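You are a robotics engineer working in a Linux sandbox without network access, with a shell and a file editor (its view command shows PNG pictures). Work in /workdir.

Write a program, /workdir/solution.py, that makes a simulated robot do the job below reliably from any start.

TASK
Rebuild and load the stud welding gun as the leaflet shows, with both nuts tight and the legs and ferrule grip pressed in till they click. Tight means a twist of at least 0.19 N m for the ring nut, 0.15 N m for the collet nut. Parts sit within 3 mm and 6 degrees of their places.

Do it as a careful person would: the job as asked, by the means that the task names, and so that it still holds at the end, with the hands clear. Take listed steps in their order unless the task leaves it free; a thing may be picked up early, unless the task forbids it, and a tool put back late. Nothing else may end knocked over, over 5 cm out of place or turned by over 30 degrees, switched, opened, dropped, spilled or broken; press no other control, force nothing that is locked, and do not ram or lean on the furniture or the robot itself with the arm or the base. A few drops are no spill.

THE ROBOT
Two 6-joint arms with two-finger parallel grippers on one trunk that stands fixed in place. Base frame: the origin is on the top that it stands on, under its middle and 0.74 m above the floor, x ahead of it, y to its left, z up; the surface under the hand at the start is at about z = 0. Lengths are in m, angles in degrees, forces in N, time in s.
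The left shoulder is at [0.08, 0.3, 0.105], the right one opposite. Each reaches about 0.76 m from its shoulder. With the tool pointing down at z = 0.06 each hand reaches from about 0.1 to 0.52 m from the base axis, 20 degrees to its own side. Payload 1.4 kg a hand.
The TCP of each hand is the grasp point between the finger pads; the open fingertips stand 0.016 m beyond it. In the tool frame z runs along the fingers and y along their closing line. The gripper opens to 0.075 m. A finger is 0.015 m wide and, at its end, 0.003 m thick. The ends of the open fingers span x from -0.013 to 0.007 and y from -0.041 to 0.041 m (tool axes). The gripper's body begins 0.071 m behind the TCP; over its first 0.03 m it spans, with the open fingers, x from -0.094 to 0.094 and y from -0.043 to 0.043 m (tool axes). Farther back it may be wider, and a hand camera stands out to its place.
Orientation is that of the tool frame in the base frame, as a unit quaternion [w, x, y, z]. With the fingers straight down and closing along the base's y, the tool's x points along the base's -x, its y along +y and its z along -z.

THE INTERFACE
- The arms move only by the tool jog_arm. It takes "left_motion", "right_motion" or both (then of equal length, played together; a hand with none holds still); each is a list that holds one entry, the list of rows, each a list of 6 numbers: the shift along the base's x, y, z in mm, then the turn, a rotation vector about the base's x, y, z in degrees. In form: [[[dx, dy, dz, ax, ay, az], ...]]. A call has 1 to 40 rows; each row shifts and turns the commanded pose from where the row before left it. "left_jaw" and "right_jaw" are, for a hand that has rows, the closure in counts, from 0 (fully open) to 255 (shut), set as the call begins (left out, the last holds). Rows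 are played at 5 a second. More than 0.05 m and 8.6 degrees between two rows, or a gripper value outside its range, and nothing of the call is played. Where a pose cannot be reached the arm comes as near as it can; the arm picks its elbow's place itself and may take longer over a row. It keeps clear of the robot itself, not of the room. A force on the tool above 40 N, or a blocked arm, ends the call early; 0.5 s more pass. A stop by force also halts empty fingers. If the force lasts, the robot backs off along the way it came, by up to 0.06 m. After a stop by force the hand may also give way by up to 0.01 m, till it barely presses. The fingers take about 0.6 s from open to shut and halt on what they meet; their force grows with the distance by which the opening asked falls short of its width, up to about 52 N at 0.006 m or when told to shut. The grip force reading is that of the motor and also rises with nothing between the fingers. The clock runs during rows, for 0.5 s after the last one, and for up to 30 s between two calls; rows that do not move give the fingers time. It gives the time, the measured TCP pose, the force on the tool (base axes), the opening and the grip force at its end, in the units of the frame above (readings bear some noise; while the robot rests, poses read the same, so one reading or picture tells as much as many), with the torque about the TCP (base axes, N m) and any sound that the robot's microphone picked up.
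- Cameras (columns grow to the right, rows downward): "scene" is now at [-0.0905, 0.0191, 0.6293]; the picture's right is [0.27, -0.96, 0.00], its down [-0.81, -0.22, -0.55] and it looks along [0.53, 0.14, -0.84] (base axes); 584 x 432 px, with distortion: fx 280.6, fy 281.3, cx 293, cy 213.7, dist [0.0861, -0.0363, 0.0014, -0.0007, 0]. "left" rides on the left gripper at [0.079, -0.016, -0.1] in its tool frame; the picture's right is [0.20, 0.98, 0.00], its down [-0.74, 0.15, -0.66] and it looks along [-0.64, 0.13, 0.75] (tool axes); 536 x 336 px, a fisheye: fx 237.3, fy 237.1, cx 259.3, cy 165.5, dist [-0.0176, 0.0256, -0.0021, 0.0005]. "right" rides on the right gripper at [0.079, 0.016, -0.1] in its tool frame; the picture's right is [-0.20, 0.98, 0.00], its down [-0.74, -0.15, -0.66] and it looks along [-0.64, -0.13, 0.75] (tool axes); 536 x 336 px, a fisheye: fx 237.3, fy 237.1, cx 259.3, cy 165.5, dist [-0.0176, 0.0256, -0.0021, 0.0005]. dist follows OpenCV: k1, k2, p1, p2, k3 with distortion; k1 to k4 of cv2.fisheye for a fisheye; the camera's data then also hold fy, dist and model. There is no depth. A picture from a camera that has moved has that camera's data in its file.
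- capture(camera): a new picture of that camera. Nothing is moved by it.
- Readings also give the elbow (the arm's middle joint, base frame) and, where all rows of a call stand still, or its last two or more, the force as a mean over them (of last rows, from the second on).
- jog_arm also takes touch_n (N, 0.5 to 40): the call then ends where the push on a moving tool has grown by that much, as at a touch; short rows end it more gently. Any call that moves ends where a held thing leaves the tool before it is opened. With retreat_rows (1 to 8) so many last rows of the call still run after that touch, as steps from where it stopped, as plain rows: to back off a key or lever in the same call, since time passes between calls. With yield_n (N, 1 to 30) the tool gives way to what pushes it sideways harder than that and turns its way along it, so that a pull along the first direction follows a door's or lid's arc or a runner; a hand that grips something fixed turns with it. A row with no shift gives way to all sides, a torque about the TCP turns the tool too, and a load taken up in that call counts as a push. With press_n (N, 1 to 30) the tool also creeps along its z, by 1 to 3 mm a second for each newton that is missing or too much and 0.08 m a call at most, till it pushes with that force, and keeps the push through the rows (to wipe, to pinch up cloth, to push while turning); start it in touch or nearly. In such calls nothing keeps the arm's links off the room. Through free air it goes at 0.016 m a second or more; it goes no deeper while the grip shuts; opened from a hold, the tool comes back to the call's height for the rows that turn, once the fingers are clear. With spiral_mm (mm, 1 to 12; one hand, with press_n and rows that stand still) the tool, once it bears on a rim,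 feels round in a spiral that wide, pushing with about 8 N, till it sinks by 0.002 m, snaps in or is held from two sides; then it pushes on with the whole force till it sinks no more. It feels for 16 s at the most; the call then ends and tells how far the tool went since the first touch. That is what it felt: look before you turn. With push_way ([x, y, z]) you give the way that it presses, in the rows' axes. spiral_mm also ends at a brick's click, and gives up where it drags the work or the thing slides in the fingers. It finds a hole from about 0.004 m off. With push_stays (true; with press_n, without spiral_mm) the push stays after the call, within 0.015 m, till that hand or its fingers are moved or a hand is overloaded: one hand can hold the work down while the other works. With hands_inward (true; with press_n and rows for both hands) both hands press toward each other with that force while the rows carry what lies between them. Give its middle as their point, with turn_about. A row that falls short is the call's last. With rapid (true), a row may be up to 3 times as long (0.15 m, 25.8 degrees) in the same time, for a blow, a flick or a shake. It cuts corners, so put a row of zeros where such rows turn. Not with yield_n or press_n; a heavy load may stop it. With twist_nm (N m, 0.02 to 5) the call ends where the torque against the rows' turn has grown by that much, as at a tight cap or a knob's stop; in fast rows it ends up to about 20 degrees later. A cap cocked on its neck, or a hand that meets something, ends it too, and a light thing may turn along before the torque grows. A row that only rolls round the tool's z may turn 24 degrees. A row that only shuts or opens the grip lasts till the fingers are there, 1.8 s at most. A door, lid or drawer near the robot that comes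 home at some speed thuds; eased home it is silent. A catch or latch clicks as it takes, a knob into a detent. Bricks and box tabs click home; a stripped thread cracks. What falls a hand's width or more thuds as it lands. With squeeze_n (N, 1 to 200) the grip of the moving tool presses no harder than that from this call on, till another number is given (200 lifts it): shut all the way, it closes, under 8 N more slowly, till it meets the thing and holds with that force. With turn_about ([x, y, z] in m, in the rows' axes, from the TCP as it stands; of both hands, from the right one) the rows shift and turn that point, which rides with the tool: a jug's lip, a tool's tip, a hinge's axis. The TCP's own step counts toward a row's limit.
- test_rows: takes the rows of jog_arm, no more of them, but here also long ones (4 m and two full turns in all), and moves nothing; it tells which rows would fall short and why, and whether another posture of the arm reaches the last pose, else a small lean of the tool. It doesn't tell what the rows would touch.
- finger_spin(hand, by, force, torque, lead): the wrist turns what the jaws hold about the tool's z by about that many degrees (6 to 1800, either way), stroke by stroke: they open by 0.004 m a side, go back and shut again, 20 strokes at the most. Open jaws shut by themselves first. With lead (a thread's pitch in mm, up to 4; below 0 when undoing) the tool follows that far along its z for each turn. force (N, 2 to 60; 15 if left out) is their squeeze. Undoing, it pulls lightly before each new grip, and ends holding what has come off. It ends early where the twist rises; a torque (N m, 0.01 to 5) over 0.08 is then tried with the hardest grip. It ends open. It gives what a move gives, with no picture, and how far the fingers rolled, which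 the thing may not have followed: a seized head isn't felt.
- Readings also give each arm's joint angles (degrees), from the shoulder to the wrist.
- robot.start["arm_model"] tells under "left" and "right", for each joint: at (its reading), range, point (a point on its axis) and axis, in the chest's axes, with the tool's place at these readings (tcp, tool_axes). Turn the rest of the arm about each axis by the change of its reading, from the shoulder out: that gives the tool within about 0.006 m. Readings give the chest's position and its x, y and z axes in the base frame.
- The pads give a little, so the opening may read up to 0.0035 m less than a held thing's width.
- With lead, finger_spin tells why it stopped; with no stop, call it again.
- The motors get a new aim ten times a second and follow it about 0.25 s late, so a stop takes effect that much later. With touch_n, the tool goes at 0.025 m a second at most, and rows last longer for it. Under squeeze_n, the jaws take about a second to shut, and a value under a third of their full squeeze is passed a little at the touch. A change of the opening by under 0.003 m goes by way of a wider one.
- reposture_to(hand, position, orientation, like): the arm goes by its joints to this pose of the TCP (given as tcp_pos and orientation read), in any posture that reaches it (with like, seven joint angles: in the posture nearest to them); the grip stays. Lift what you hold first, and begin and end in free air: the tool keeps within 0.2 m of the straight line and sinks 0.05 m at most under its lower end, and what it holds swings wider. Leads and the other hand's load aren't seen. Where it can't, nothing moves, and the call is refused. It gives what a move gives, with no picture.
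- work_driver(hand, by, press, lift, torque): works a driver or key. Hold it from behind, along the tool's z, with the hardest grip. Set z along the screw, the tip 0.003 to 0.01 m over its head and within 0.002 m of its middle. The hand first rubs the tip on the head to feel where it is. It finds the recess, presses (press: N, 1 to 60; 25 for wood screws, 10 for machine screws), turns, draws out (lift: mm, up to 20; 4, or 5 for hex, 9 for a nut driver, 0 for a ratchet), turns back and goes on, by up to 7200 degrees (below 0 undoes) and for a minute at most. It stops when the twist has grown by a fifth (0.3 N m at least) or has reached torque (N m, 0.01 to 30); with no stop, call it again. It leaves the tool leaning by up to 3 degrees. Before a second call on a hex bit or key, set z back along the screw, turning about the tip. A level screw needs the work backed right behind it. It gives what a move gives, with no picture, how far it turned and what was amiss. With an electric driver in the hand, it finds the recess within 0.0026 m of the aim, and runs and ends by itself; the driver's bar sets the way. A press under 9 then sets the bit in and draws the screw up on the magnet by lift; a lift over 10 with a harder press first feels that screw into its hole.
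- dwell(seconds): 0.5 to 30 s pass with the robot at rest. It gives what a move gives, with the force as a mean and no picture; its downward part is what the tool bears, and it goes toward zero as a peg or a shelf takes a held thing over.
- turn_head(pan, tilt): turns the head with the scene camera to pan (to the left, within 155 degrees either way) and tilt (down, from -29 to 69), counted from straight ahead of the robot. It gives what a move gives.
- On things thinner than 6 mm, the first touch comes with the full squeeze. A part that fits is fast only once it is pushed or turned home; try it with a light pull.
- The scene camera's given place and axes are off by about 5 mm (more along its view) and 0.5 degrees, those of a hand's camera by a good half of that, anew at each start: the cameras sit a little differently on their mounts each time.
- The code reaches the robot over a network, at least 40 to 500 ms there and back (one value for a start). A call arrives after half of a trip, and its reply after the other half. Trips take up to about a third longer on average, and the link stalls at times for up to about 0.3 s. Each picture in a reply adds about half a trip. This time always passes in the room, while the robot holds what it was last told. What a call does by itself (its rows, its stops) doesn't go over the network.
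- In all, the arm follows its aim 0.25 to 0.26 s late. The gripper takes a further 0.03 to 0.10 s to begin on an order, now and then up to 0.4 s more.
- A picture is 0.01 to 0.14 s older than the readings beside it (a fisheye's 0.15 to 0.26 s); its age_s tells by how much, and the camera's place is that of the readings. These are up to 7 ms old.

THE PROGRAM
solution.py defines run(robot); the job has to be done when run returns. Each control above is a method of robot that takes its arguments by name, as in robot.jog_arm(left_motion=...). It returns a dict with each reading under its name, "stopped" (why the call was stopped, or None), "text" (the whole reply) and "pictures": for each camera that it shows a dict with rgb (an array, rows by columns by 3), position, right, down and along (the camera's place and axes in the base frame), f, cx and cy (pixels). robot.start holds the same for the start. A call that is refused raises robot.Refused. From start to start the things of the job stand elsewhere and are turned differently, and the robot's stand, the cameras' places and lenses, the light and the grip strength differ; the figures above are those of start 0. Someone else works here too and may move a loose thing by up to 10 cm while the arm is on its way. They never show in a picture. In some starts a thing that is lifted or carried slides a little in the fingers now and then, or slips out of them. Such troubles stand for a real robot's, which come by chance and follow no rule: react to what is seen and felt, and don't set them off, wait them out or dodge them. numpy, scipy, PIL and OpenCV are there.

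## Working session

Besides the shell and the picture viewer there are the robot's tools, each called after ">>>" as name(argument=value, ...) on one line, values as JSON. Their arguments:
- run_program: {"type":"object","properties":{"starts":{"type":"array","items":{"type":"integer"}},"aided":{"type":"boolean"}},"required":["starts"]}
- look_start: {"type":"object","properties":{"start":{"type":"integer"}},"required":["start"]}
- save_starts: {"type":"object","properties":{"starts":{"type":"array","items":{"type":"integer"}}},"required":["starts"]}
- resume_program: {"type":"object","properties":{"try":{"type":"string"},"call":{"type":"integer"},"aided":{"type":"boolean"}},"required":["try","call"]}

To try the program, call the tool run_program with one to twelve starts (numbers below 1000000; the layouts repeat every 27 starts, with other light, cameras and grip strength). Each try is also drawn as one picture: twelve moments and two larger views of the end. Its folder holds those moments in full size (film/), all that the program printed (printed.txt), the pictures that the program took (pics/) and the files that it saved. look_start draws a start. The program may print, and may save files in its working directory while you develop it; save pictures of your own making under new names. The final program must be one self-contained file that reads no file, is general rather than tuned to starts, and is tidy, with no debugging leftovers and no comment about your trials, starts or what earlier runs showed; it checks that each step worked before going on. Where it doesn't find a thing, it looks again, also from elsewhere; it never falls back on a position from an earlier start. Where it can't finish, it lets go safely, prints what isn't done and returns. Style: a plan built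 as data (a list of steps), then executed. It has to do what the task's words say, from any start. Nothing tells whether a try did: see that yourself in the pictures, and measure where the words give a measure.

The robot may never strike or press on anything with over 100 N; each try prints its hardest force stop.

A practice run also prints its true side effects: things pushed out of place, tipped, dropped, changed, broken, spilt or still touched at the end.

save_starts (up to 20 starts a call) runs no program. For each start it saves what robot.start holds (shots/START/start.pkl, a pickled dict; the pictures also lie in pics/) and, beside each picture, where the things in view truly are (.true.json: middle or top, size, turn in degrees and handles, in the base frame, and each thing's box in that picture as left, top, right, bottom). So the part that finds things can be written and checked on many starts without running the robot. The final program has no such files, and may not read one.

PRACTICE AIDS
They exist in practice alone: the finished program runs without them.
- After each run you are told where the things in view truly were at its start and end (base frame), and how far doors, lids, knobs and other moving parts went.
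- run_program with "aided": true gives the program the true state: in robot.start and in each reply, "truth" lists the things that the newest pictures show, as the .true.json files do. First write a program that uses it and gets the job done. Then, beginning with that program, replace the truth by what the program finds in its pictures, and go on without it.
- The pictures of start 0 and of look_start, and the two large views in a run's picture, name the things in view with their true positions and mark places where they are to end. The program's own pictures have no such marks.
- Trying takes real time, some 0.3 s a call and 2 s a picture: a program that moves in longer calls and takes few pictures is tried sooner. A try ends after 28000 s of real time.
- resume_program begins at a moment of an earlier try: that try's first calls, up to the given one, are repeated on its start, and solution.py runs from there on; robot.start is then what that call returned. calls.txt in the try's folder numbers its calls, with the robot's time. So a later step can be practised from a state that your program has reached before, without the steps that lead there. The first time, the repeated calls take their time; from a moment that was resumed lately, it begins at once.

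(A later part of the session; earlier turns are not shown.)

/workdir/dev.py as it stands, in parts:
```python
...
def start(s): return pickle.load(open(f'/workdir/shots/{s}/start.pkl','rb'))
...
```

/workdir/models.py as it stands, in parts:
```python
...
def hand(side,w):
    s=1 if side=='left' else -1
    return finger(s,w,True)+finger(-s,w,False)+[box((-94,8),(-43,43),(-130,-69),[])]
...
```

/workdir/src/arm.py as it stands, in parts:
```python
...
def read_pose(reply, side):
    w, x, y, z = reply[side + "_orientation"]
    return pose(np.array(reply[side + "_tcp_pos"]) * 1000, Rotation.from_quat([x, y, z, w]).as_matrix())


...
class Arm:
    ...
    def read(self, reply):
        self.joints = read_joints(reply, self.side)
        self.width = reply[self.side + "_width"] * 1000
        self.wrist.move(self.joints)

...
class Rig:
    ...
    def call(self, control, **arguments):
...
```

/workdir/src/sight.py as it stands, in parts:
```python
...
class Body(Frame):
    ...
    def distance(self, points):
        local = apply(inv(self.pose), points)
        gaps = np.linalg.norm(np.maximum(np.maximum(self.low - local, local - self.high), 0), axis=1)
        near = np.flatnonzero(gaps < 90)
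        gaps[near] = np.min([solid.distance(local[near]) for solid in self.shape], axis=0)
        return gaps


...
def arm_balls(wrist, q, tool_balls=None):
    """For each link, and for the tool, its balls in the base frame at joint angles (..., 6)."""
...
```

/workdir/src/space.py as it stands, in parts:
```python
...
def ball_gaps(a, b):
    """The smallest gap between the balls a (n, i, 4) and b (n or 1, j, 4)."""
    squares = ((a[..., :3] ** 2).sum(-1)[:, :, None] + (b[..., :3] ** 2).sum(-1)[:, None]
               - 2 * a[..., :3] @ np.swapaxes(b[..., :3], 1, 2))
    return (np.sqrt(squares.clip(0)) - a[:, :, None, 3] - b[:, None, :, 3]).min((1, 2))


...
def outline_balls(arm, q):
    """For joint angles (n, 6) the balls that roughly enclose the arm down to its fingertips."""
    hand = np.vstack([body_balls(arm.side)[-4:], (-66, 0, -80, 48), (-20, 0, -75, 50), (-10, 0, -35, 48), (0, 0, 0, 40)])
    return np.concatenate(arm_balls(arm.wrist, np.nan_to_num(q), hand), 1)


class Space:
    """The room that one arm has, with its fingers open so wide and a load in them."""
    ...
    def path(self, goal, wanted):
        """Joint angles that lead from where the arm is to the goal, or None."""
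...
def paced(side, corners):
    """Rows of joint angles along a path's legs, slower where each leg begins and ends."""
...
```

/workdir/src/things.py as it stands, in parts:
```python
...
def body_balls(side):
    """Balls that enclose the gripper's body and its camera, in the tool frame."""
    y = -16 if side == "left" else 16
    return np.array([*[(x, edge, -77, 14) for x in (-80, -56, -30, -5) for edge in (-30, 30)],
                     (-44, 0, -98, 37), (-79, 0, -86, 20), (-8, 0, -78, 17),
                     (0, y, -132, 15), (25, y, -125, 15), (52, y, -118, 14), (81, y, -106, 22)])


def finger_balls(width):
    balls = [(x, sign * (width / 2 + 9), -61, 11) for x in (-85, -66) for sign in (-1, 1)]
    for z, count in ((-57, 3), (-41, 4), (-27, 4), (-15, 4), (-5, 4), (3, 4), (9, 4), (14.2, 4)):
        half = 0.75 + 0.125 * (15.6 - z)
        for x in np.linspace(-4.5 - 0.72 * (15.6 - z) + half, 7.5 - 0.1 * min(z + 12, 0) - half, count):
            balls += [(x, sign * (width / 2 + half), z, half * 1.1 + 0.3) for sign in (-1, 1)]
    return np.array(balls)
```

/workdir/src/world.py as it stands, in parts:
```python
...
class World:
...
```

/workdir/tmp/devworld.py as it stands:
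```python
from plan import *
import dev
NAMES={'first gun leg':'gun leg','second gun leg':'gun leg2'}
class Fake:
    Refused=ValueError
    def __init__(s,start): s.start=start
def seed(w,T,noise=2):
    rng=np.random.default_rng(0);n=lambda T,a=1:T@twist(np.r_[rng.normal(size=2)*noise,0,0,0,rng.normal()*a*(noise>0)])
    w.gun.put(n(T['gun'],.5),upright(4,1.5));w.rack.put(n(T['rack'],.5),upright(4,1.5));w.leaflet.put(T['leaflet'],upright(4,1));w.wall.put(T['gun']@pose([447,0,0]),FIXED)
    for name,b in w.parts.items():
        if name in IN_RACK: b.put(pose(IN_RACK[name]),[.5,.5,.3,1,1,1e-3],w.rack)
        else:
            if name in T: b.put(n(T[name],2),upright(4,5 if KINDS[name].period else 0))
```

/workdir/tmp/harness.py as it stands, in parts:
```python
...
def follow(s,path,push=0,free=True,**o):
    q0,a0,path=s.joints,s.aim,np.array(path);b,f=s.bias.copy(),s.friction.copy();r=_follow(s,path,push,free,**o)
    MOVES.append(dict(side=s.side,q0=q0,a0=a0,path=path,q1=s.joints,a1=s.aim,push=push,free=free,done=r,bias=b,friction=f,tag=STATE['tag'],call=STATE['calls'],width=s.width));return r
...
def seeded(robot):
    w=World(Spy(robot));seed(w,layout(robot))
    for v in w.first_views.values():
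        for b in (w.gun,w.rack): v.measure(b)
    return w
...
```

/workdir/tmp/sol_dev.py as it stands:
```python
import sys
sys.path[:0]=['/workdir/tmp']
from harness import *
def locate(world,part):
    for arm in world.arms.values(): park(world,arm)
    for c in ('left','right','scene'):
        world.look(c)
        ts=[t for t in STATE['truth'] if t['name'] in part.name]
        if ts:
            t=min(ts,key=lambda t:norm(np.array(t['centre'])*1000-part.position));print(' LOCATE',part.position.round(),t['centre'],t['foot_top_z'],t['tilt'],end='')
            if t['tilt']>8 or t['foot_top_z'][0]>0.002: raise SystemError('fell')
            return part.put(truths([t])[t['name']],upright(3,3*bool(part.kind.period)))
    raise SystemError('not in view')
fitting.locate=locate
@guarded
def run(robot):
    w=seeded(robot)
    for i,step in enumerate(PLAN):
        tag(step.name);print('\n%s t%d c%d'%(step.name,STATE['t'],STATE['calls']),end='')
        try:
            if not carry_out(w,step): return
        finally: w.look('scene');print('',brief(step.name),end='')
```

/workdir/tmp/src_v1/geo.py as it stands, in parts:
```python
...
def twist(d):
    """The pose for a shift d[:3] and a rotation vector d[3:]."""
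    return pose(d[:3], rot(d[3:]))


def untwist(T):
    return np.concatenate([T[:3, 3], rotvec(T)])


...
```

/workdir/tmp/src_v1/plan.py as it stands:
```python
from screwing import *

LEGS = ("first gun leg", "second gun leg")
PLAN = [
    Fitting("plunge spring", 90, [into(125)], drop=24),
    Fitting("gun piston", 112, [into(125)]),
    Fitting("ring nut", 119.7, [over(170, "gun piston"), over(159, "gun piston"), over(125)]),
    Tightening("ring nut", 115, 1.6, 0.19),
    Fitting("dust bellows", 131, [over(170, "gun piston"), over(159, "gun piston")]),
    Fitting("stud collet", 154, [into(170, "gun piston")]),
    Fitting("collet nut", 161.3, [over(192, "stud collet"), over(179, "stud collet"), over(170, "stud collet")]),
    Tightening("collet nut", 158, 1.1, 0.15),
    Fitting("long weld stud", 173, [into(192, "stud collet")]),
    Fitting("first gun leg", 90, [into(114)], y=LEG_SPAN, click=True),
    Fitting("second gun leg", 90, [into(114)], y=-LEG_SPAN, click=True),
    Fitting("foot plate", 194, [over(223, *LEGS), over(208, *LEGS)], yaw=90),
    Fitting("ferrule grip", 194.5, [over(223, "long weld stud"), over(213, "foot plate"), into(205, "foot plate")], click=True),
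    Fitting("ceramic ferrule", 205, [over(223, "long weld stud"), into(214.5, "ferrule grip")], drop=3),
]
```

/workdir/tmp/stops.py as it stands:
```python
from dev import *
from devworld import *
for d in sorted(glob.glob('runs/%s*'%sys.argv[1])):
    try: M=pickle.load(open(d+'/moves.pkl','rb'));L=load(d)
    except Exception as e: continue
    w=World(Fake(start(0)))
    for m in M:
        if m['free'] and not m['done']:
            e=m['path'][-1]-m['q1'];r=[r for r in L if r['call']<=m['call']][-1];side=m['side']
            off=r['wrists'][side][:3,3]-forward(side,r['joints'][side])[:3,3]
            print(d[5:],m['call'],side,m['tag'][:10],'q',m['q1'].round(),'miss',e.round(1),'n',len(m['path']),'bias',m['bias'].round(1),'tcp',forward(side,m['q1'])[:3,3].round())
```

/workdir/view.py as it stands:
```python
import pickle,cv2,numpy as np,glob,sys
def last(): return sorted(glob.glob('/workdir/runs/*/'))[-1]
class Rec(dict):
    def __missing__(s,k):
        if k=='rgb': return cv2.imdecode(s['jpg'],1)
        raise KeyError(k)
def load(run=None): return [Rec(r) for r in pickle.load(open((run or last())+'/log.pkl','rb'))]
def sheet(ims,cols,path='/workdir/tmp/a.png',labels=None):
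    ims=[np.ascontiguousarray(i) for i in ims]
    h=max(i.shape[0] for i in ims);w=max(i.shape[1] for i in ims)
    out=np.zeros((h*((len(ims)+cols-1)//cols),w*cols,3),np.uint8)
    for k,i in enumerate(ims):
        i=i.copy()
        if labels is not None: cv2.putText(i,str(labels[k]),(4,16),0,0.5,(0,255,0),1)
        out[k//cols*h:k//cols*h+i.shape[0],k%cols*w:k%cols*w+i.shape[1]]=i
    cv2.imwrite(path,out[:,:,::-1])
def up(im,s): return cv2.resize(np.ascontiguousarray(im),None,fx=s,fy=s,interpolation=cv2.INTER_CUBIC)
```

```bash
cd /workdir && ls runs | tr '\n' ' '; df -h . | tail -1; for s in 1 20; do echo; echo == $s; head -c 3500 runs/029_start$s/printed.txt; done; cat dev.py
```

```text
002_start1 004_start16 005_start6 006_start14 007_start4 008_start0 009_start0 010_start0 011_start14 012_start14 013_start14 014_start14 015_start14 016_start14 017_start14 018_start14 019_start14 020_start14 021_start14 022_start14 023_start14 024_start1 024_start16 024_start6 025_start1 026_start1 026_start25 026_start6 027_start1 027_start16 027_start25 027_start6 028_start1 028_start12 028_start16 028_start21 028_start25 028_start3 028_start6 028_start9 029_start1 029_start16 029_start20 029_start21 029_start25 029_start3 029_start6 029_start9 030_start0 /dev/vda        252G  3.1G   79G   4% /

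== 1

plunge spring t0 c0 125:121.2 d=114.5 (329,1 z90-112 t0 y163)
gun piston t42 c27 125:121.9 d=111.3 seat [-0.6 -0.5 -1.2 -0.6  0.7] (330,0 z112-170 t0 y-90)
ring nut t79 c53 170:165.3 159:154.3 125:122.5 d=118.9 seat [-0.1 -0.2 -0.8 -0.4  0.1] (330,0 z120-136 t0 y63)
ring nut t129 c85While tightening the ring nut: the right arm was stopped.
 left sl5 66..-126 turned 1079 True 0.44 seat [ 0.1  0.6 -1.1 -0.1  0.9] (330,0 z115-131 t0 y64)
dust bellows t288 c149 SLID [-2.1  0.2 -0.2  0.   0.1 -0. ] 170:162.7 159:153.0 d=130.8 seat [-1.3 -0.3 -0.8 -0.2  0.9] (329,0 z131-152 t0 y-51)
stud collet t334 c177 170:166.3 d=153.3 seat [-0.1  0.1 -1.   1.5  0.4] (330,0 z154-192 t0 y50)
collet nut t373 c203 [! 217  row 6 (row 6: the arm would meet the other arm; short by 0.006 m and 0.0 degrees)]While fitting the collet nut: the right arm was stopped.
While fitting the collet nut: the left arm was stopped.
While fitting the collet nut: the right arm was stopped.
While fitting the collet nut: the left arm was stopped.
While fitting the collet nut: the left arm was stopped.
 SLID [-5.3 -0.1  1.  -0.1  0.2  0. ] 192:186.0 179:172.2 170:164.2 d=160.9 seat [ 0.3 -0.4 -0.9  0.3  0.7] (330,0 z161-177 t0 y-57)
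collet nut t509 c263While tightening the collet nut: the right arm was stopped.
While tightening the collet nut: the right arm was stopped.
 left sl25 18..-114 turned 29 True 0.52 seat [-0.3  0.6 -0.5  1.1  0.9] (330,0 z158-174 t0 y-60)
long weld stud t743 c365 192:191.8/180.5 d=172.6 seat [-0.2 -0.3 -0.2 -0.5 -1. ] (330,-1 z173-223 t0 y-2)
first gun leg t812 c404While fitting the first gun leg: the left arm was stopped.
 114:112.5 d=91.4 click=90.0 seat [ 0.3 -0.3  0.2 -0.  -0.1] (330,46 z90-208 t0 y-49) (380,-345 z4-122 t0 y-90)
second gun leg t875 c438 114:114.7/102.2 d=90.0 click=90.0 seat [-0.1 -0.1  1.6 -0.2  0.1] (330,46 z90-208 t0 y-49) (330,-46 z90-208 t0 y-10)
foot plate t949 c476 223:217.1 208:205.9 d=193.7 seat [ 0.1 -0.1  0.1  0.2  0. ] (330,0 z195-206 t0 y-90)
ferrule grip t1005 c507 223:218.3 213:209.3 205:199.9 d=195.8 click=194.2 seat [ 0.2 -0.1  0.4 -0.6  0.7] (329,0 z195-215 t1 y150)
ceramic ferrule t1059 c539 SLID [ 2.4 -0.  -2.7 -0.1  1.8  0. ] 223:220.2 214.5:213.6 d=206.6 seat [ 0.6  1.2  1.5 -0.5  0.2] (330,0 z206-222 t0 y158)real 945 s cpu 48 s

== 20

plunge spring t0 c0While fitting the plunge spring: the plunge spring is not where it was.
 LOCATE [454. 146.   0.] [0.452, 0.144, 0.011] [0.0, 0.022] 0 125:120.5 d=113.7 (329,99 z90-112 t0 y112)
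gun piston t78 c36 125:120.6 d=111.6 seat [ 0.5  0.4 -0.6  0.2 -0.6] (330,100 z112-170 t0 y180)
ring nut t110 c61 170:166.3 159:155.7 125:122.2 d=119.0 seat [-0.3  0.3 -1.3 -0.1  0.2] (330,100 z120-136 t0 y-148)
ring nut t149 c92 left sl0 84..-156 turned 1074 True 0.95 seat [ 0.1 -0.2 -0.5  0.3 -0.4] (330,100 z115-131 t0 y-147)
dust bellows t260 c137 170:166.1 159:154.2 d=131.3 seat [ 1.5 -0.1 -0.8  0.4 -0.5] (329,101 z131-152 t0 y140)
stud collet t300 c167While fitting the stud collet: the stud collet is not where it was.
 LOCATE [ 151. -128.    0.] [0.152, -0.125, 0.019] [0.0, 0.038] 0 SLID [-3.8  0.1  2.9 -0.5 -1.4 -0. ] [! 190  row 32 (row 32: the arm would meet the other arm; short by 0.021 m and 2.0 degrees)]While fitting the stud collet: the right arm was stopped.
 [! 191  row 1 (row 1: the arm would meet the other arm; short by 0.01 m and 1.0 degrees)]While fitting the stud collet: the left arm was stopped.
While fitting the stud collet: the left arm was stopped.
While fitting the stud collet: the left arm was stopped.
While fitting the stud collet: the left arm was stopped.
 (335,94 z198-236 t2 y-46)real 452 s cpu 42 s
import sys,json,pickle,glob
sys.path.insert(0,'/workdir/src');sys.path.insert(0,'/workdir')
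from geo import *
from view import *
np.set_printoptions(precision=2,suppress=True,linewidth=170)
def truth(s): 
    T={}
    for t in json.load(open(f'/workdir/shots/{s}/pics/000_scene.true.json'))['things']:
        n=t['name']
        if n in T: n+='2'
        T[n]=pose([t['centre'][0]*1000,t['centre'][1]*1000,t['foot_top_z'][0]*1000],rot_z(t['yaw']))
    st=T['long weld stud'];T['rack']=pose(st[:3,3]*[1,1,0],st[:3,:3]@rot_z(90));T['gun']=T['rack']@pose([-50,245,0])
    return T
def start(s): return pickle.load(open(f'/workdir/shots/{s}/start.pkl','rb'))
def overlay(pic,pts,scale=4,centre=None,half=None,out=None,flip=None,gain=1):
    allp=np.concatenate([p for p in pts if len(p)]) if centre is None else None
    if centre is None:
        lo,hi=allp.min(0),allp.max(0);centre=(lo+hi)/2;half=(hi-lo).max()/2*1.1+6
    if np.isscalar(half): half=(half,half)
    if out is not None: scale=out/(2*half[0])
    W,H=int(2*half[0]*scale),int(2*half[1]*scale);s=-scale if (pic.fisheye if flip is None else flip) else scale
    M=np.array([[s,0,W/2-s*centre[0]],[0,s,H/2-s*centre[1]]])
    im=cv2.warpAffine(pic.rgb,M,(W,H),flags=cv2.INTER_CUBIC)
    if gain!=1: im=(255*(im/255.)**(1/gain)).astype(np.uint8)
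    cols=[(0,255,0),(255,0,255),(0,255,255),(255,255,0),(255,0,0)]
    for k,p in enumerate(pts):
        for u in (p@M[:,:2].T+M[:,2] if len(p) else []):
            cv2.circle(im,(int(u[0]*16),int(u[1]*16)),14,cols[k%5],-1,cv2.LINE_AA,4)
    return im
def fit6(pic,shape,T,bodies=(),prior=None,spreads=(5,4,3,2,1.5,1,.8,.7),spacing=2):
    T0=T;L=np.diag(1/np.array(prior if prior is not None else [20,20,20,6,6,6.])**2)
    for k,s in enumerate(spreads):
        if k%2==0: o=Outline(pic,shape,T,bodies,spacing)
        if len(o)<5: return T,0,o
        for _ in range(2):
            u,n=o.project(T);J=o.jacobian(T,u,n);r,w=o.match(u,n,s);W=w/(s*s)
            d=np.linalg.solve(J.T@(J*W[:,None])+L,J.T@(W*r)-L@untwist(inv(T0)@T));T=T@twist(d)
    return T,w.mean(),o
def slide(pic,o,T,reach=30):
    u,n=o.project(T);g=cv2.GaussianBlur(pic.tones,(0,0),0.9)
    gx=cv2.Sobel(g,cv2.CV_32F,1,0)/8;gy=cv2.Sobel(g,cv2.CV_32F,0,1)/8
    xx,xy,yy=(gx*gx).sum(2),(gx*gy).sum(2),(gy*gy).sum(2);F=np.dstack([xx-yy,2*xy])/(xx+yy+16)[...,None]
    S=np.stack(np.meshgrid(*[np.arange(-reach,reach+1.)]*2),-1).reshape(-1,2)
    v=pic.sample(u[:,None]+S,F);sc=(v[...,0]*(n[:,0]**2-n[:,1]**2)[:,None]+v[...,1]*(2*n[:,0]*n[:,1])[:,None]).mean(0)
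    b=S[sc.argmax()];c=u.mean(0);r0,r1=pic.ray(c),pic.ray(c+b)
    return pose(R=rot(np.cross(r0,r1)/RAD))@T,sc.max()
```

```bash
cd /workdir && rm -rf runs/00[2-9]* runs/01* runs/02[0-7]* && cat > tmp/t.py <<'E'
from dev import *
from devworld import *
import re
w=World(Fake(start(0)))
for d in sorted(glob.glob('runs/02[89]*')):
    try: M=pickle.load(open(d+'/moves.pkl','rb'))
    except Exception: continue
    txt=open(d+'/printed.txt').read()
    ev=[(int(a),b) for a,b in re.findall(r'\[! (\d+) +row \d+ \(([^)]*)\)',txt)]
    q={s:w.arms[s].joints for s in SIDES};best=[]
    for m in M:
        s=m['side'];o=SIDES[s=='left']
        def gap(qq):
            a=np.concatenate(arm_balls(w.arms[s].wrist,qq,np.vstack([body_balls(s),finger_balls(m['width'])]))[1:],1)
            return ball_gaps(a,outline_balls(w.arms[o],q[o][None]))
        g=gap(m['path']);e=[b for c,b in ev if m['call']-2<=c<=m['call']]
        if e and not m['done']: print(d[5:],m['call'],s,e[0][:70],'gap now %.0f goal %.0f min %.0f'%(gap(m['q1'][None])[0],g[-1],g.min()),m['q1'].round(),q[o].round())
        elif m['done']: best.append(g.min())
        q[s]=m['q1']
    print(d[5:],'smallest ok',np.sort(best)[:5].round())
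E
./py tmp/t.py
```

```text
028_start1 smallest ok [87. 89. 90. 90. 90.]
028_start12 smallest ok [38. 54. 57. 57. 62.]
028_start16 smallest ok [277.]
028_start21 smallest ok [27. 27. 27. 27. 27.]
028_start25 smallest ok [77. 78. 80. 80. 80.]
028_start3 smallest ok [74. 75. 76. 76. 77.]
028_start6 smallest ok [ 90.  91. 107. 107. 107.]
028_start9 smallest ok [107. 122. 126. 128. 281.]
029_start1 217 right row 6: the arm would meet the other arm; short by 0.006 m and 0.0 degr gap now -9 goal -9 min -10 [ 71.  39. -19. -46.  -0.  -6.] [-41. -36.  -0.  -8.  -8.  -6.]
029_start1 smallest ok [-11. -10. -10.  -8.  -3.]
029_start20 190 right row 32: the arm would meet the other arm; short by 0.021 m and 2.0 deg gap now 8 goal -5 min -5 [102. -56.  23. -11. -39. -32.] [-79.  26.  -7. -41.  -1. -10.]
029_start20 smallest ok [34. 41. 55. 59. 64.]
029_start21 smallest ok [49. 56. 56. 56. 57.]
029_start25 smallest ok [83. 83. 84. 84. 85.]
029_start3 465 left row 26: the arm would meet the robot's body; short by 0.013 m and 3.0  gap now 249 goal 260 min 223 [-39. -32.  53. -18.  40.  99.] [ 18.  -0.   2. -36.  51.  48.]
029_start3 smallest ok [-15.  19.  26.  30.  47.]
```

```bash
cd /workdir && ./py tmp/stops.py 029_start3; cat runs/029_start3/printed.txt | tail -n 22 | cut -c1-260; sed -n '405,425p' runs/029_start3/calls.txt | cut -c1-200
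```

```text
029_start3 350 right first gun  q [  7.  -1.  -0. -20.  56.  64.] miss [-0.3  1.2 -2.5  4.1  0.4  2.7] n 5 bias [-0.4 -0.2  0.3  0.2  0.7  1.1] tcp [ 357. -145.  239.]
029_start3 364 right first gun  q [ 77. -40.  28. -45. -20. -19.] miss [ 0.6  0.8  0.9  2.5 -0.2 -0.7] n 26 bias [-0.4 -0.2  0.3  0.2  0.7  1.1] tcp [161. -65. 251.]
029_start3 411 right second gun q [ 59.  34. -38. -35.  -5. -12.] miss [ 0.5 -0.6  2.1 -3.4 -0.3 -0.9] n 15 bias [-0.5 -0.6  0.1  0.7  0.8  1.5] tcp [339. 146. 184.]
029_start3 416 right second gun q [ 57.  35. -36. -37.   1.  -3.] miss [ 0.7 -2.   2.5 -3.4 -0.  -1.1] n 7 bias [-0.5 -0.6  0.1  0.7  0.8  1.5] tcp [344. 146. 174.]
029_start3 423 right second gun q [ 57.  33. -35. -37.   2.  -2.] miss [ 1.  -0.9  1.8 -3.1 -0.9 -1.3] n 24 bias [-0.8 -0.4  0.   0.5  1.   1.7] tcp [343. 143. 179.]
029_start3 430 right second gun q [ 56.  34. -36. -38.   2.  -2.] miss [ 1.6 -1.3  2.5 -3.  -1.5 -1.4] n 24 bias [-1.  -0.4 -0.   0.3  1.3  1.6] tcp [347. 144. 180.]
029_start3 437 right second gun q [ 56.  34. -36. -37.   2.  -2.] miss [ 2.  -1.4  2.7 -3.3 -1.3 -1.5] n 24 bias [-1.2 -0.3 -0.1  0.3  1.5  1.8] tcp [351. 141. 180.]
029_start3 461 right foot plate q [ 24.  24. -26. -27.  54.  57.] miss [ 1.7  0.9 -1.8  3.6  0.1  0. ] n 12 bias [-0.7 -1.1  0.8 -0.7  0.8  1.4] tcp [424. -18. 229.]
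029_start3 465 left foot plate q [-39. -32.  53. -18.  40.  99.] miss [-4.6 -0.5  4.7  1.6  3.7  5.9] n 27 bias [ 0.2  0.2 -0.5  0.4 -0.2 -0.4] tcp [202. 279.  65.]
029_start3 483 left foot plate q [-36. -12.   3. -12.  38.  66.] miss [  4.2  14.3 -15.4   1.1   1.5  -7.1] n 14 bias [-0.   0.2 -0.7  0.3 -0.4 -0. ] tcp [317. 204. 237.]
029_start3 572 right ceramic fe q [ 75. -37.  28. -40. -19. -19.] miss [ 2.8 -1.4  0.6 -1.6 -2.3 -0.9] n 39 bias [-0.7 -0.  -0.3  0.5  1.8  2.2] tcp [161. -74. 229.]
ring nut t146 c88 left sl5 138..-60 turned 1080 True 0.58 seat [ 0.3 -0.1 -0.9 -0.3 -0.1] (375,191 z115-131 t0 y-83)
dust bellows t294 c144 170:167.4 159:156.5 d=131.4 seat [ 0.4 -1.1 -0.9 -0.3  0.2] (374,191 z131-152 t0 y-115)
stud collet t343 c174 SLID [-3.9  0.2  0.9 -0.2 -1.6 -0. ] 170:166.8 d=154.2 seat [-0.3 -0.3 -0.2 -1.   0.2] (375,191 z154-192 t0 y-103)
collet nut t401 c205 192:188.3 179:175.9 170:167.1 d=161.2 seat [ 0.4  0.2 -0.3  1.3 -1.1] (375,191 z161-177 t0 y133)
collet nut t461 c237 left sl25 96..-36 turned 1083 True 0.44 seat [-0.1 -0.1 -0.6 -0.7  0.9] (375,191 z158-174 t0 y132)
long weld stud t636 c308 SLID [-1.3 -0.1  1.8 -0.3  3.9  0. ] 192:191.9/179.5 d=173.2 seat [ 0.8  0.2 -0.4 -0.5 -0.2] (376,191 z173-223 t0 y-67)
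first gun leg t710 c348While fitting the first gun leg: the right arm was stopped.
While fitting the first gun leg: the right arm was stopped.
 114:115.4/103.1 d=91.6 click=90.4 seat [-0.  -0.2  0.2  0.   0.1] (407,223 z90-208 t0 y-93) (166,-88 z4-122 t0 y-135)
second gun leg t817 c395While fitting the second gun leg: the right arm was stopped.
While fitting the second gun leg: the right arm was stopped.
While fitting the second gun leg: the right arm was stopped.
While fitting the second gun leg: the right arm was stopped.
While fitting the second gun leg: the right arm was stopped.
 114:113.9 d=89.6 click=89.6 seat [ 0.1  0.1 -0.2 -0.4  0.2] (407,223 z90-208 t0 y-93) (342,158 z90-208 t0 y178)
foot plate t987 c459While fitting the foot plate: the right arm was stopped.
 [! 465  row 26 (row 26: the arm would meet the robot's body; short by 0.013 m and 3.0 degrees)]While fitting the foot plate: the left arm was stopped.
 SLID [-3.   0.3  0.5 -0.3  0.4  0.4] [! 483 stopped in row 11 (left hand): the held thing left the tool]While fitting the foot plate: the left arm was stopped.
 LOCATE [317. 196. 226.] [0.252, 0.233, 0.006] [0.0, 0.011] 0 223:219.5 208:204.1 d=193.9 seat [-1.4 -0.1 -0.2  0.2 -0. ] (375,191 z195-206 t0 y-135)
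ferrule grip t1131 c522 223:218.1 213:208.3 205:201.0 d=194.1 click=194.1 seat [-0.5 -0.5 -0.1 -0.3 -0.3] (374,191 z195-215 t0 y-87)
ceramic ferrule t1195 c554While fitting the ceramic ferrule: the right arm was stopped.
 223:216.2 214.5:208.7 d=206.7 seat [ 0.9  0.6 -0.1  0.9  1.9] (375,192 z206-222 t1 y87)real 992 s cpu 50 s
405 843.9 s jog_arm
406 846.0 s jog_arm
407 848.9 s jog_arm
408 849.5 s capture
409 854.0 s jog_arm
410 858.4 s jog_arm
411 860.0 s jog_arm
412 861.5 s jog_arm
413 863.0 s jog_arm
414 865.9 s jog_arm
415 868.7 s jog_arm
416 870.2 s jog_arm
417 871.8 s jog_arm
418 873.3 s jog_arm
419 876.8 s jog_arm
420 882.7 s jog_arm
421 886.1 s jog_arm
422 892.3 s jog_arm
423 893.9 s jog_arm
424 895.4 s jog_arm
425 896.9 s jog_arm
```

```bash
cd /workdir && cat > solution.py <<'E'
import sys
sys.path[:0]=['/workdir/tmp']
from harness import *
@guarded
def run(robot):
    w=seeded(robot);arm=w.arms['right'];q0=np.array([10.,-10,0,-20,10,20])
    def tour(tag):
        out=[]
        for dq in ([0,0,0,0,0,0],[-20,-15,10,-10,-20,-40],[0,0,0,0,0,0]):
            arm.bias[:]=0;arm.BLOCKED=99;arm.follow(paced('right',[arm.joints,q0+dq]));out.append((q0+dq-arm.joints).round(1))
        print(tag,*out)
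    tour('sync')
    for k in range(2):
        arm.command=arm.command@twist(np.array([8,-6,5,2,-2,1.]));tour('desync')
        r=w.rig.reply;t=r['time_s'];T=read_pose(r,'right');q=arm.joints
        if k==0:
            r=w.rig.call('reposture_to',hand='right',position=r['right_tcp_pos'],orientation=r['right_orientation'],like=r['right_joint angles'])
            print(r['text'][:300]);print('dt',r['time_s']-t,'moved',untwist(inv(T)@read_pose(r,'right')),arm.joints-q);arm.command=T
        else:
            r=w.rig.call('jog_arm',right_motion=[[[0,0,3,0,0,0]]*8],touch_n=0.5)
            print(r['stopped'],'dt',r['time_s']-t,'moved',untwist(inv(T)@read_pose(r,'right')));arm.command=read_pose(r,'right')
        tour('resync')
E
cp tmp/sol_dev.py tmp/sol_dev_keep.py
```

```text
(no output)
```

>>> run_program(starts=[3], aided=true)

```text
start 3: the program ran to its end; ended at 56 s after 17 calls; force stops 0; side effects: none; picture: runs/031_start3/film.png
truly, at the start (base frame, m): plunge spring middle [0.463, 0.045, 0.011], turned 107.0 degrees; gun piston middle [0.593, 0.364, 0.029], turned -173.0 degrees; dust bellows middle [0.549, 0.317, 0.011], turned -129.0 degrees; stud collet middle [0.279, -0.129, 0.019], turned 175.0 degrees; long weld stud middle [0.237, -0.018, 0.029], turned -135.0 degrees; foot plate middle [0.209, 0.312, 0.006], turned -114.0 degrees; ceramic ferrule middle [0.27, -0.087, 0.008], turned 47.0 degrees; ring nut middle [0.361, 0.447, 0.008], turned -47.0 degrees; collet nut middle [0.513, 0.375, 0.008], turned 142.0 degrees; gun leg middle [0.202, -0.053, 0.063], turned -135.0 degrees; gun leg middle [0.166, -0.088, 0.063], turned -135.0 degrees; ferrule grip middle [0.37, 0.291, 0.01], turned -117.0 degrees;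 leaflet middle [0.766, 0.198, 0.133], turned -154.0 degrees
truly, at the end (base frame, m): plunge spring middle [0.463, 0.045, 0.011], turned 107.0 degrees; gun piston middle [0.593, 0.364, 0.029], turned -173.0 degrees; dust bellows middle [0.549, 0.317, 0.011], turned -129.0 degrees; stud collet middle [0.279, -0.129, 0.019], turned 175.0 degrees; long weld stud middle [0.237, -0.018, 0.029], turned -135.0 degrees; foot plate middle [0.209, 0.312, 0.006], turned -114.0 degrees; ceramic ferrule middle [0.27, -0.087, 0.008], turned 47.0 degrees; ring nut middle [0.361, 0.447, 0.008], turned -47.0 degrees; collet nut middle [0.513, 0.375, 0.008], turned 142.0 degrees; gun leg middle [0.202, -0.053, 0.063], turned -135.0 degrees; gun leg middle [0.166, -0.088, 0.063], turned -135.0 degrees; ferrule grip middle [0.37, 0.291, 0.01], turned -117.0 degrees; leaflet middle [0.766, 0.198, 0.133], turned -154.0 degrees
sync [-0.  -0.1  0.1 -0.2  0.3  0.1] [ 0.3  0.4 -0.4  0.1 -0.3 -0. ] [ 0.2 -0.2 -0.1  0.2 -0.   0. ]
desync [-1.2 -2.8  5.7 -4.5 -0.2 -0.1] [-0.2 -1.8  4.1 -3.6 -2.4 -0.7] [-1.  -3.8  5.7 -4.6 -0.6 -0.7]
time_s: 23.8
left_tcp_pos: [0.3933, 0.293, 0.1303]
left_orientation: [0.005, -0.001, 1.0, -0.01]
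left_force: [-0.1, -0.2, 1.1]
left_ft_torque: [0.0, -0.04, -0.02]
left_width: 0.0755
left_grip_force: 0.0
left_joint angles: [0.5, 23.1, 0.0, 75.4, 80.9, 88.8, 0.6]
left_elbow: [0.1827, 0.2973, 0.3498]
r
dt 1.1000000000000014 moved [ 0.13 -0.47 -0.18  0.    0.    0.  ] [-0.03 -0.01 -0.01  0.   -0.12  0.  ]
resync [ 0.1  0.1  0.1 -0.3  0.1 -0. ] [ 0.   0.4  0.  -0.3  0.1  0.1] [-0.  -0.1 -0.3  0.3  0.5  0.3]
desync [-1.1 -2.9  5.5 -4.5 -0.2 -0.3] [-0.5 -1.7  4.  -3.6 -2.3 -0.3] [-1.4 -3.5  5.4 -4.5 -0.6 -0.5]
 [! 14 stopped in row 2 (right hand): the force on the tool changed by as much as was asked; the commanded pose now lies on the row's line, as far along as the tool got]stopped in row 2 (right hand): the force on the tool changed by as much as was asked; the commanded pose now lies on the row's line, as far along as the tool got dt 1.2999999999999972 moved [-0.38 -0.81 -0.81  0.08  0.04 -0.13]
resync [-0.2  0.1 -0.4  0.1 -0.2  0.1] [-0.5  0.4 -0.7  0.4 -0.4 -0.2] [-0.3 -0.2 -0.5  0.2 -0.3 -0. ]
real 20 s cpu 1 s
```

```bash
cd /workdir && cat view.py && cat > tmp/t.py <<'E'
from dev import *
ims=[start(s)['pictures']['scene']['rgb'] for s in (0,3,21,15,9,35)]
sheet(ims,3,'/workdir/tmp/a.png',labels=['0','3','21','15','9','35'])
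E
./py tmp/t.py; cat > tmp/t2.py <<'E'
from dev import *
from devworld import *
w=World(Fake(start(3)));arm=w.arms['left'];q=np.array([[-39.,-32,53,-18,40,99],[-39.-4.6,-32.5,57.7,-16.4,43.7,105]])
g=arm_balls(arm.wrist,q,np.vstack([body_balls('left'),finger_balls(52)]));hand=np.concatenate(g[3:],1)
print(ball_gaps(hand,g[0]),ball_gaps(hand,g[1]),[ (Space.KEEP_OUT.distance(hand[i,:,:3]-SHOULDER['left']*[1,1,0])-hand[i,:,3]).min() for i in (0,1)])
for k in range(3,7): print(k,ball_gaps(g[k],g[0]),ball_gaps(g[k],g[1]))
E
./py tmp/t2.py; cat tmp/selfc2.py
```

```text
import pickle,cv2,numpy as np,glob,sys
def last(): return sorted(glob.glob('/workdir/runs/*/'))[-1]
class Rec(dict):
    def __missing__(s,k):
        if k=='rgb': return cv2.imdecode(s['jpg'],1)
        raise KeyError(k)
def load(run=None): return [Rec(r) for r in pickle.load(open((run or last())+'/log.pkl','rb'))]
def sheet(ims,cols,path='/workdir/tmp/a.png',labels=None):
    ims=[np.ascontiguousarray(i) for i in ims]
    h=max(i.shape[0] for i in ims);w=max(i.shape[1] for i in ims)
    out=np.zeros((h*((len(ims)+cols-1)//cols),w*cols,3),np.uint8)
    for k,i in enumerate(ims):
        i=i.copy()
        if labels is not None: cv2.putText(i,str(labels[k]),(4,16),0,0.5,(0,255,0),1)
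        out[k//cols*h:k//cols*h+i.shape[0],k%cols*w:k%cols*w+i.shape[1]]=i
    cv2.imwrite(path,out[:,:,::-1])
def up(im,s): return cv2.resize(np.ascontiguousarray(im),None,fx=s,fy=s,interpolation=cv2.INTER_CUBIC)
[15.57  1.65] [59.64 47.63] [np.float64(20.57734769509706), np.float64(3.6549432230658567)]
3 [94.18 70.38] [97.75 80.09]
4 [69.07 46.92] [73.77 55.43]
5 [52.83 31.31] [67.06 49.77]
6 [15.57  1.65] [59.64 47.63]
from things import *
import pickle,re,collections
np.set_printoptions(precision=0,suppress=True,linewidth=170)
out=pickle.load(open('runs/025_start1/self.pkl','rb'))
def balls(side,q):
    P=link_poses(side,q);B=[np.array(b,float) for b in LINK_BALLS]+[hand_balls(side,75)]
    B=[np.c_[apply(P[i],b[:,:3]),b[:,3]] for i,b in enumerate(B)]
    return dict(upper=np.concatenate(B[:2]),fore=B[2],wrist=np.concatenate(B[3:6]),body=B[6][:6],cam=B[6][6:9],fing=B[6][9:])
def gap(a,b): return (np.linalg.norm(a[:,None,:3]-b[:,:3],axis=2)-a[:,None,3]-b[:,3]).min()
res=collections.defaultdict(list)
for qs,qr,ar,t in out:
    m=re.search(r'\(row (\d+): the arm would meet the other',t);O=balls('right',qr)
    if m and int(m[1])>1:
        B=balls('left',qs[int(m[1])-2]);g={(a,b):gap(B[a],O[b]) for a in B for b in O};k=min(g,key=g.get);res[tuple(sorted(k))].append(g[k])
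for k,v in res.items(): print(k,np.sort(v))
```

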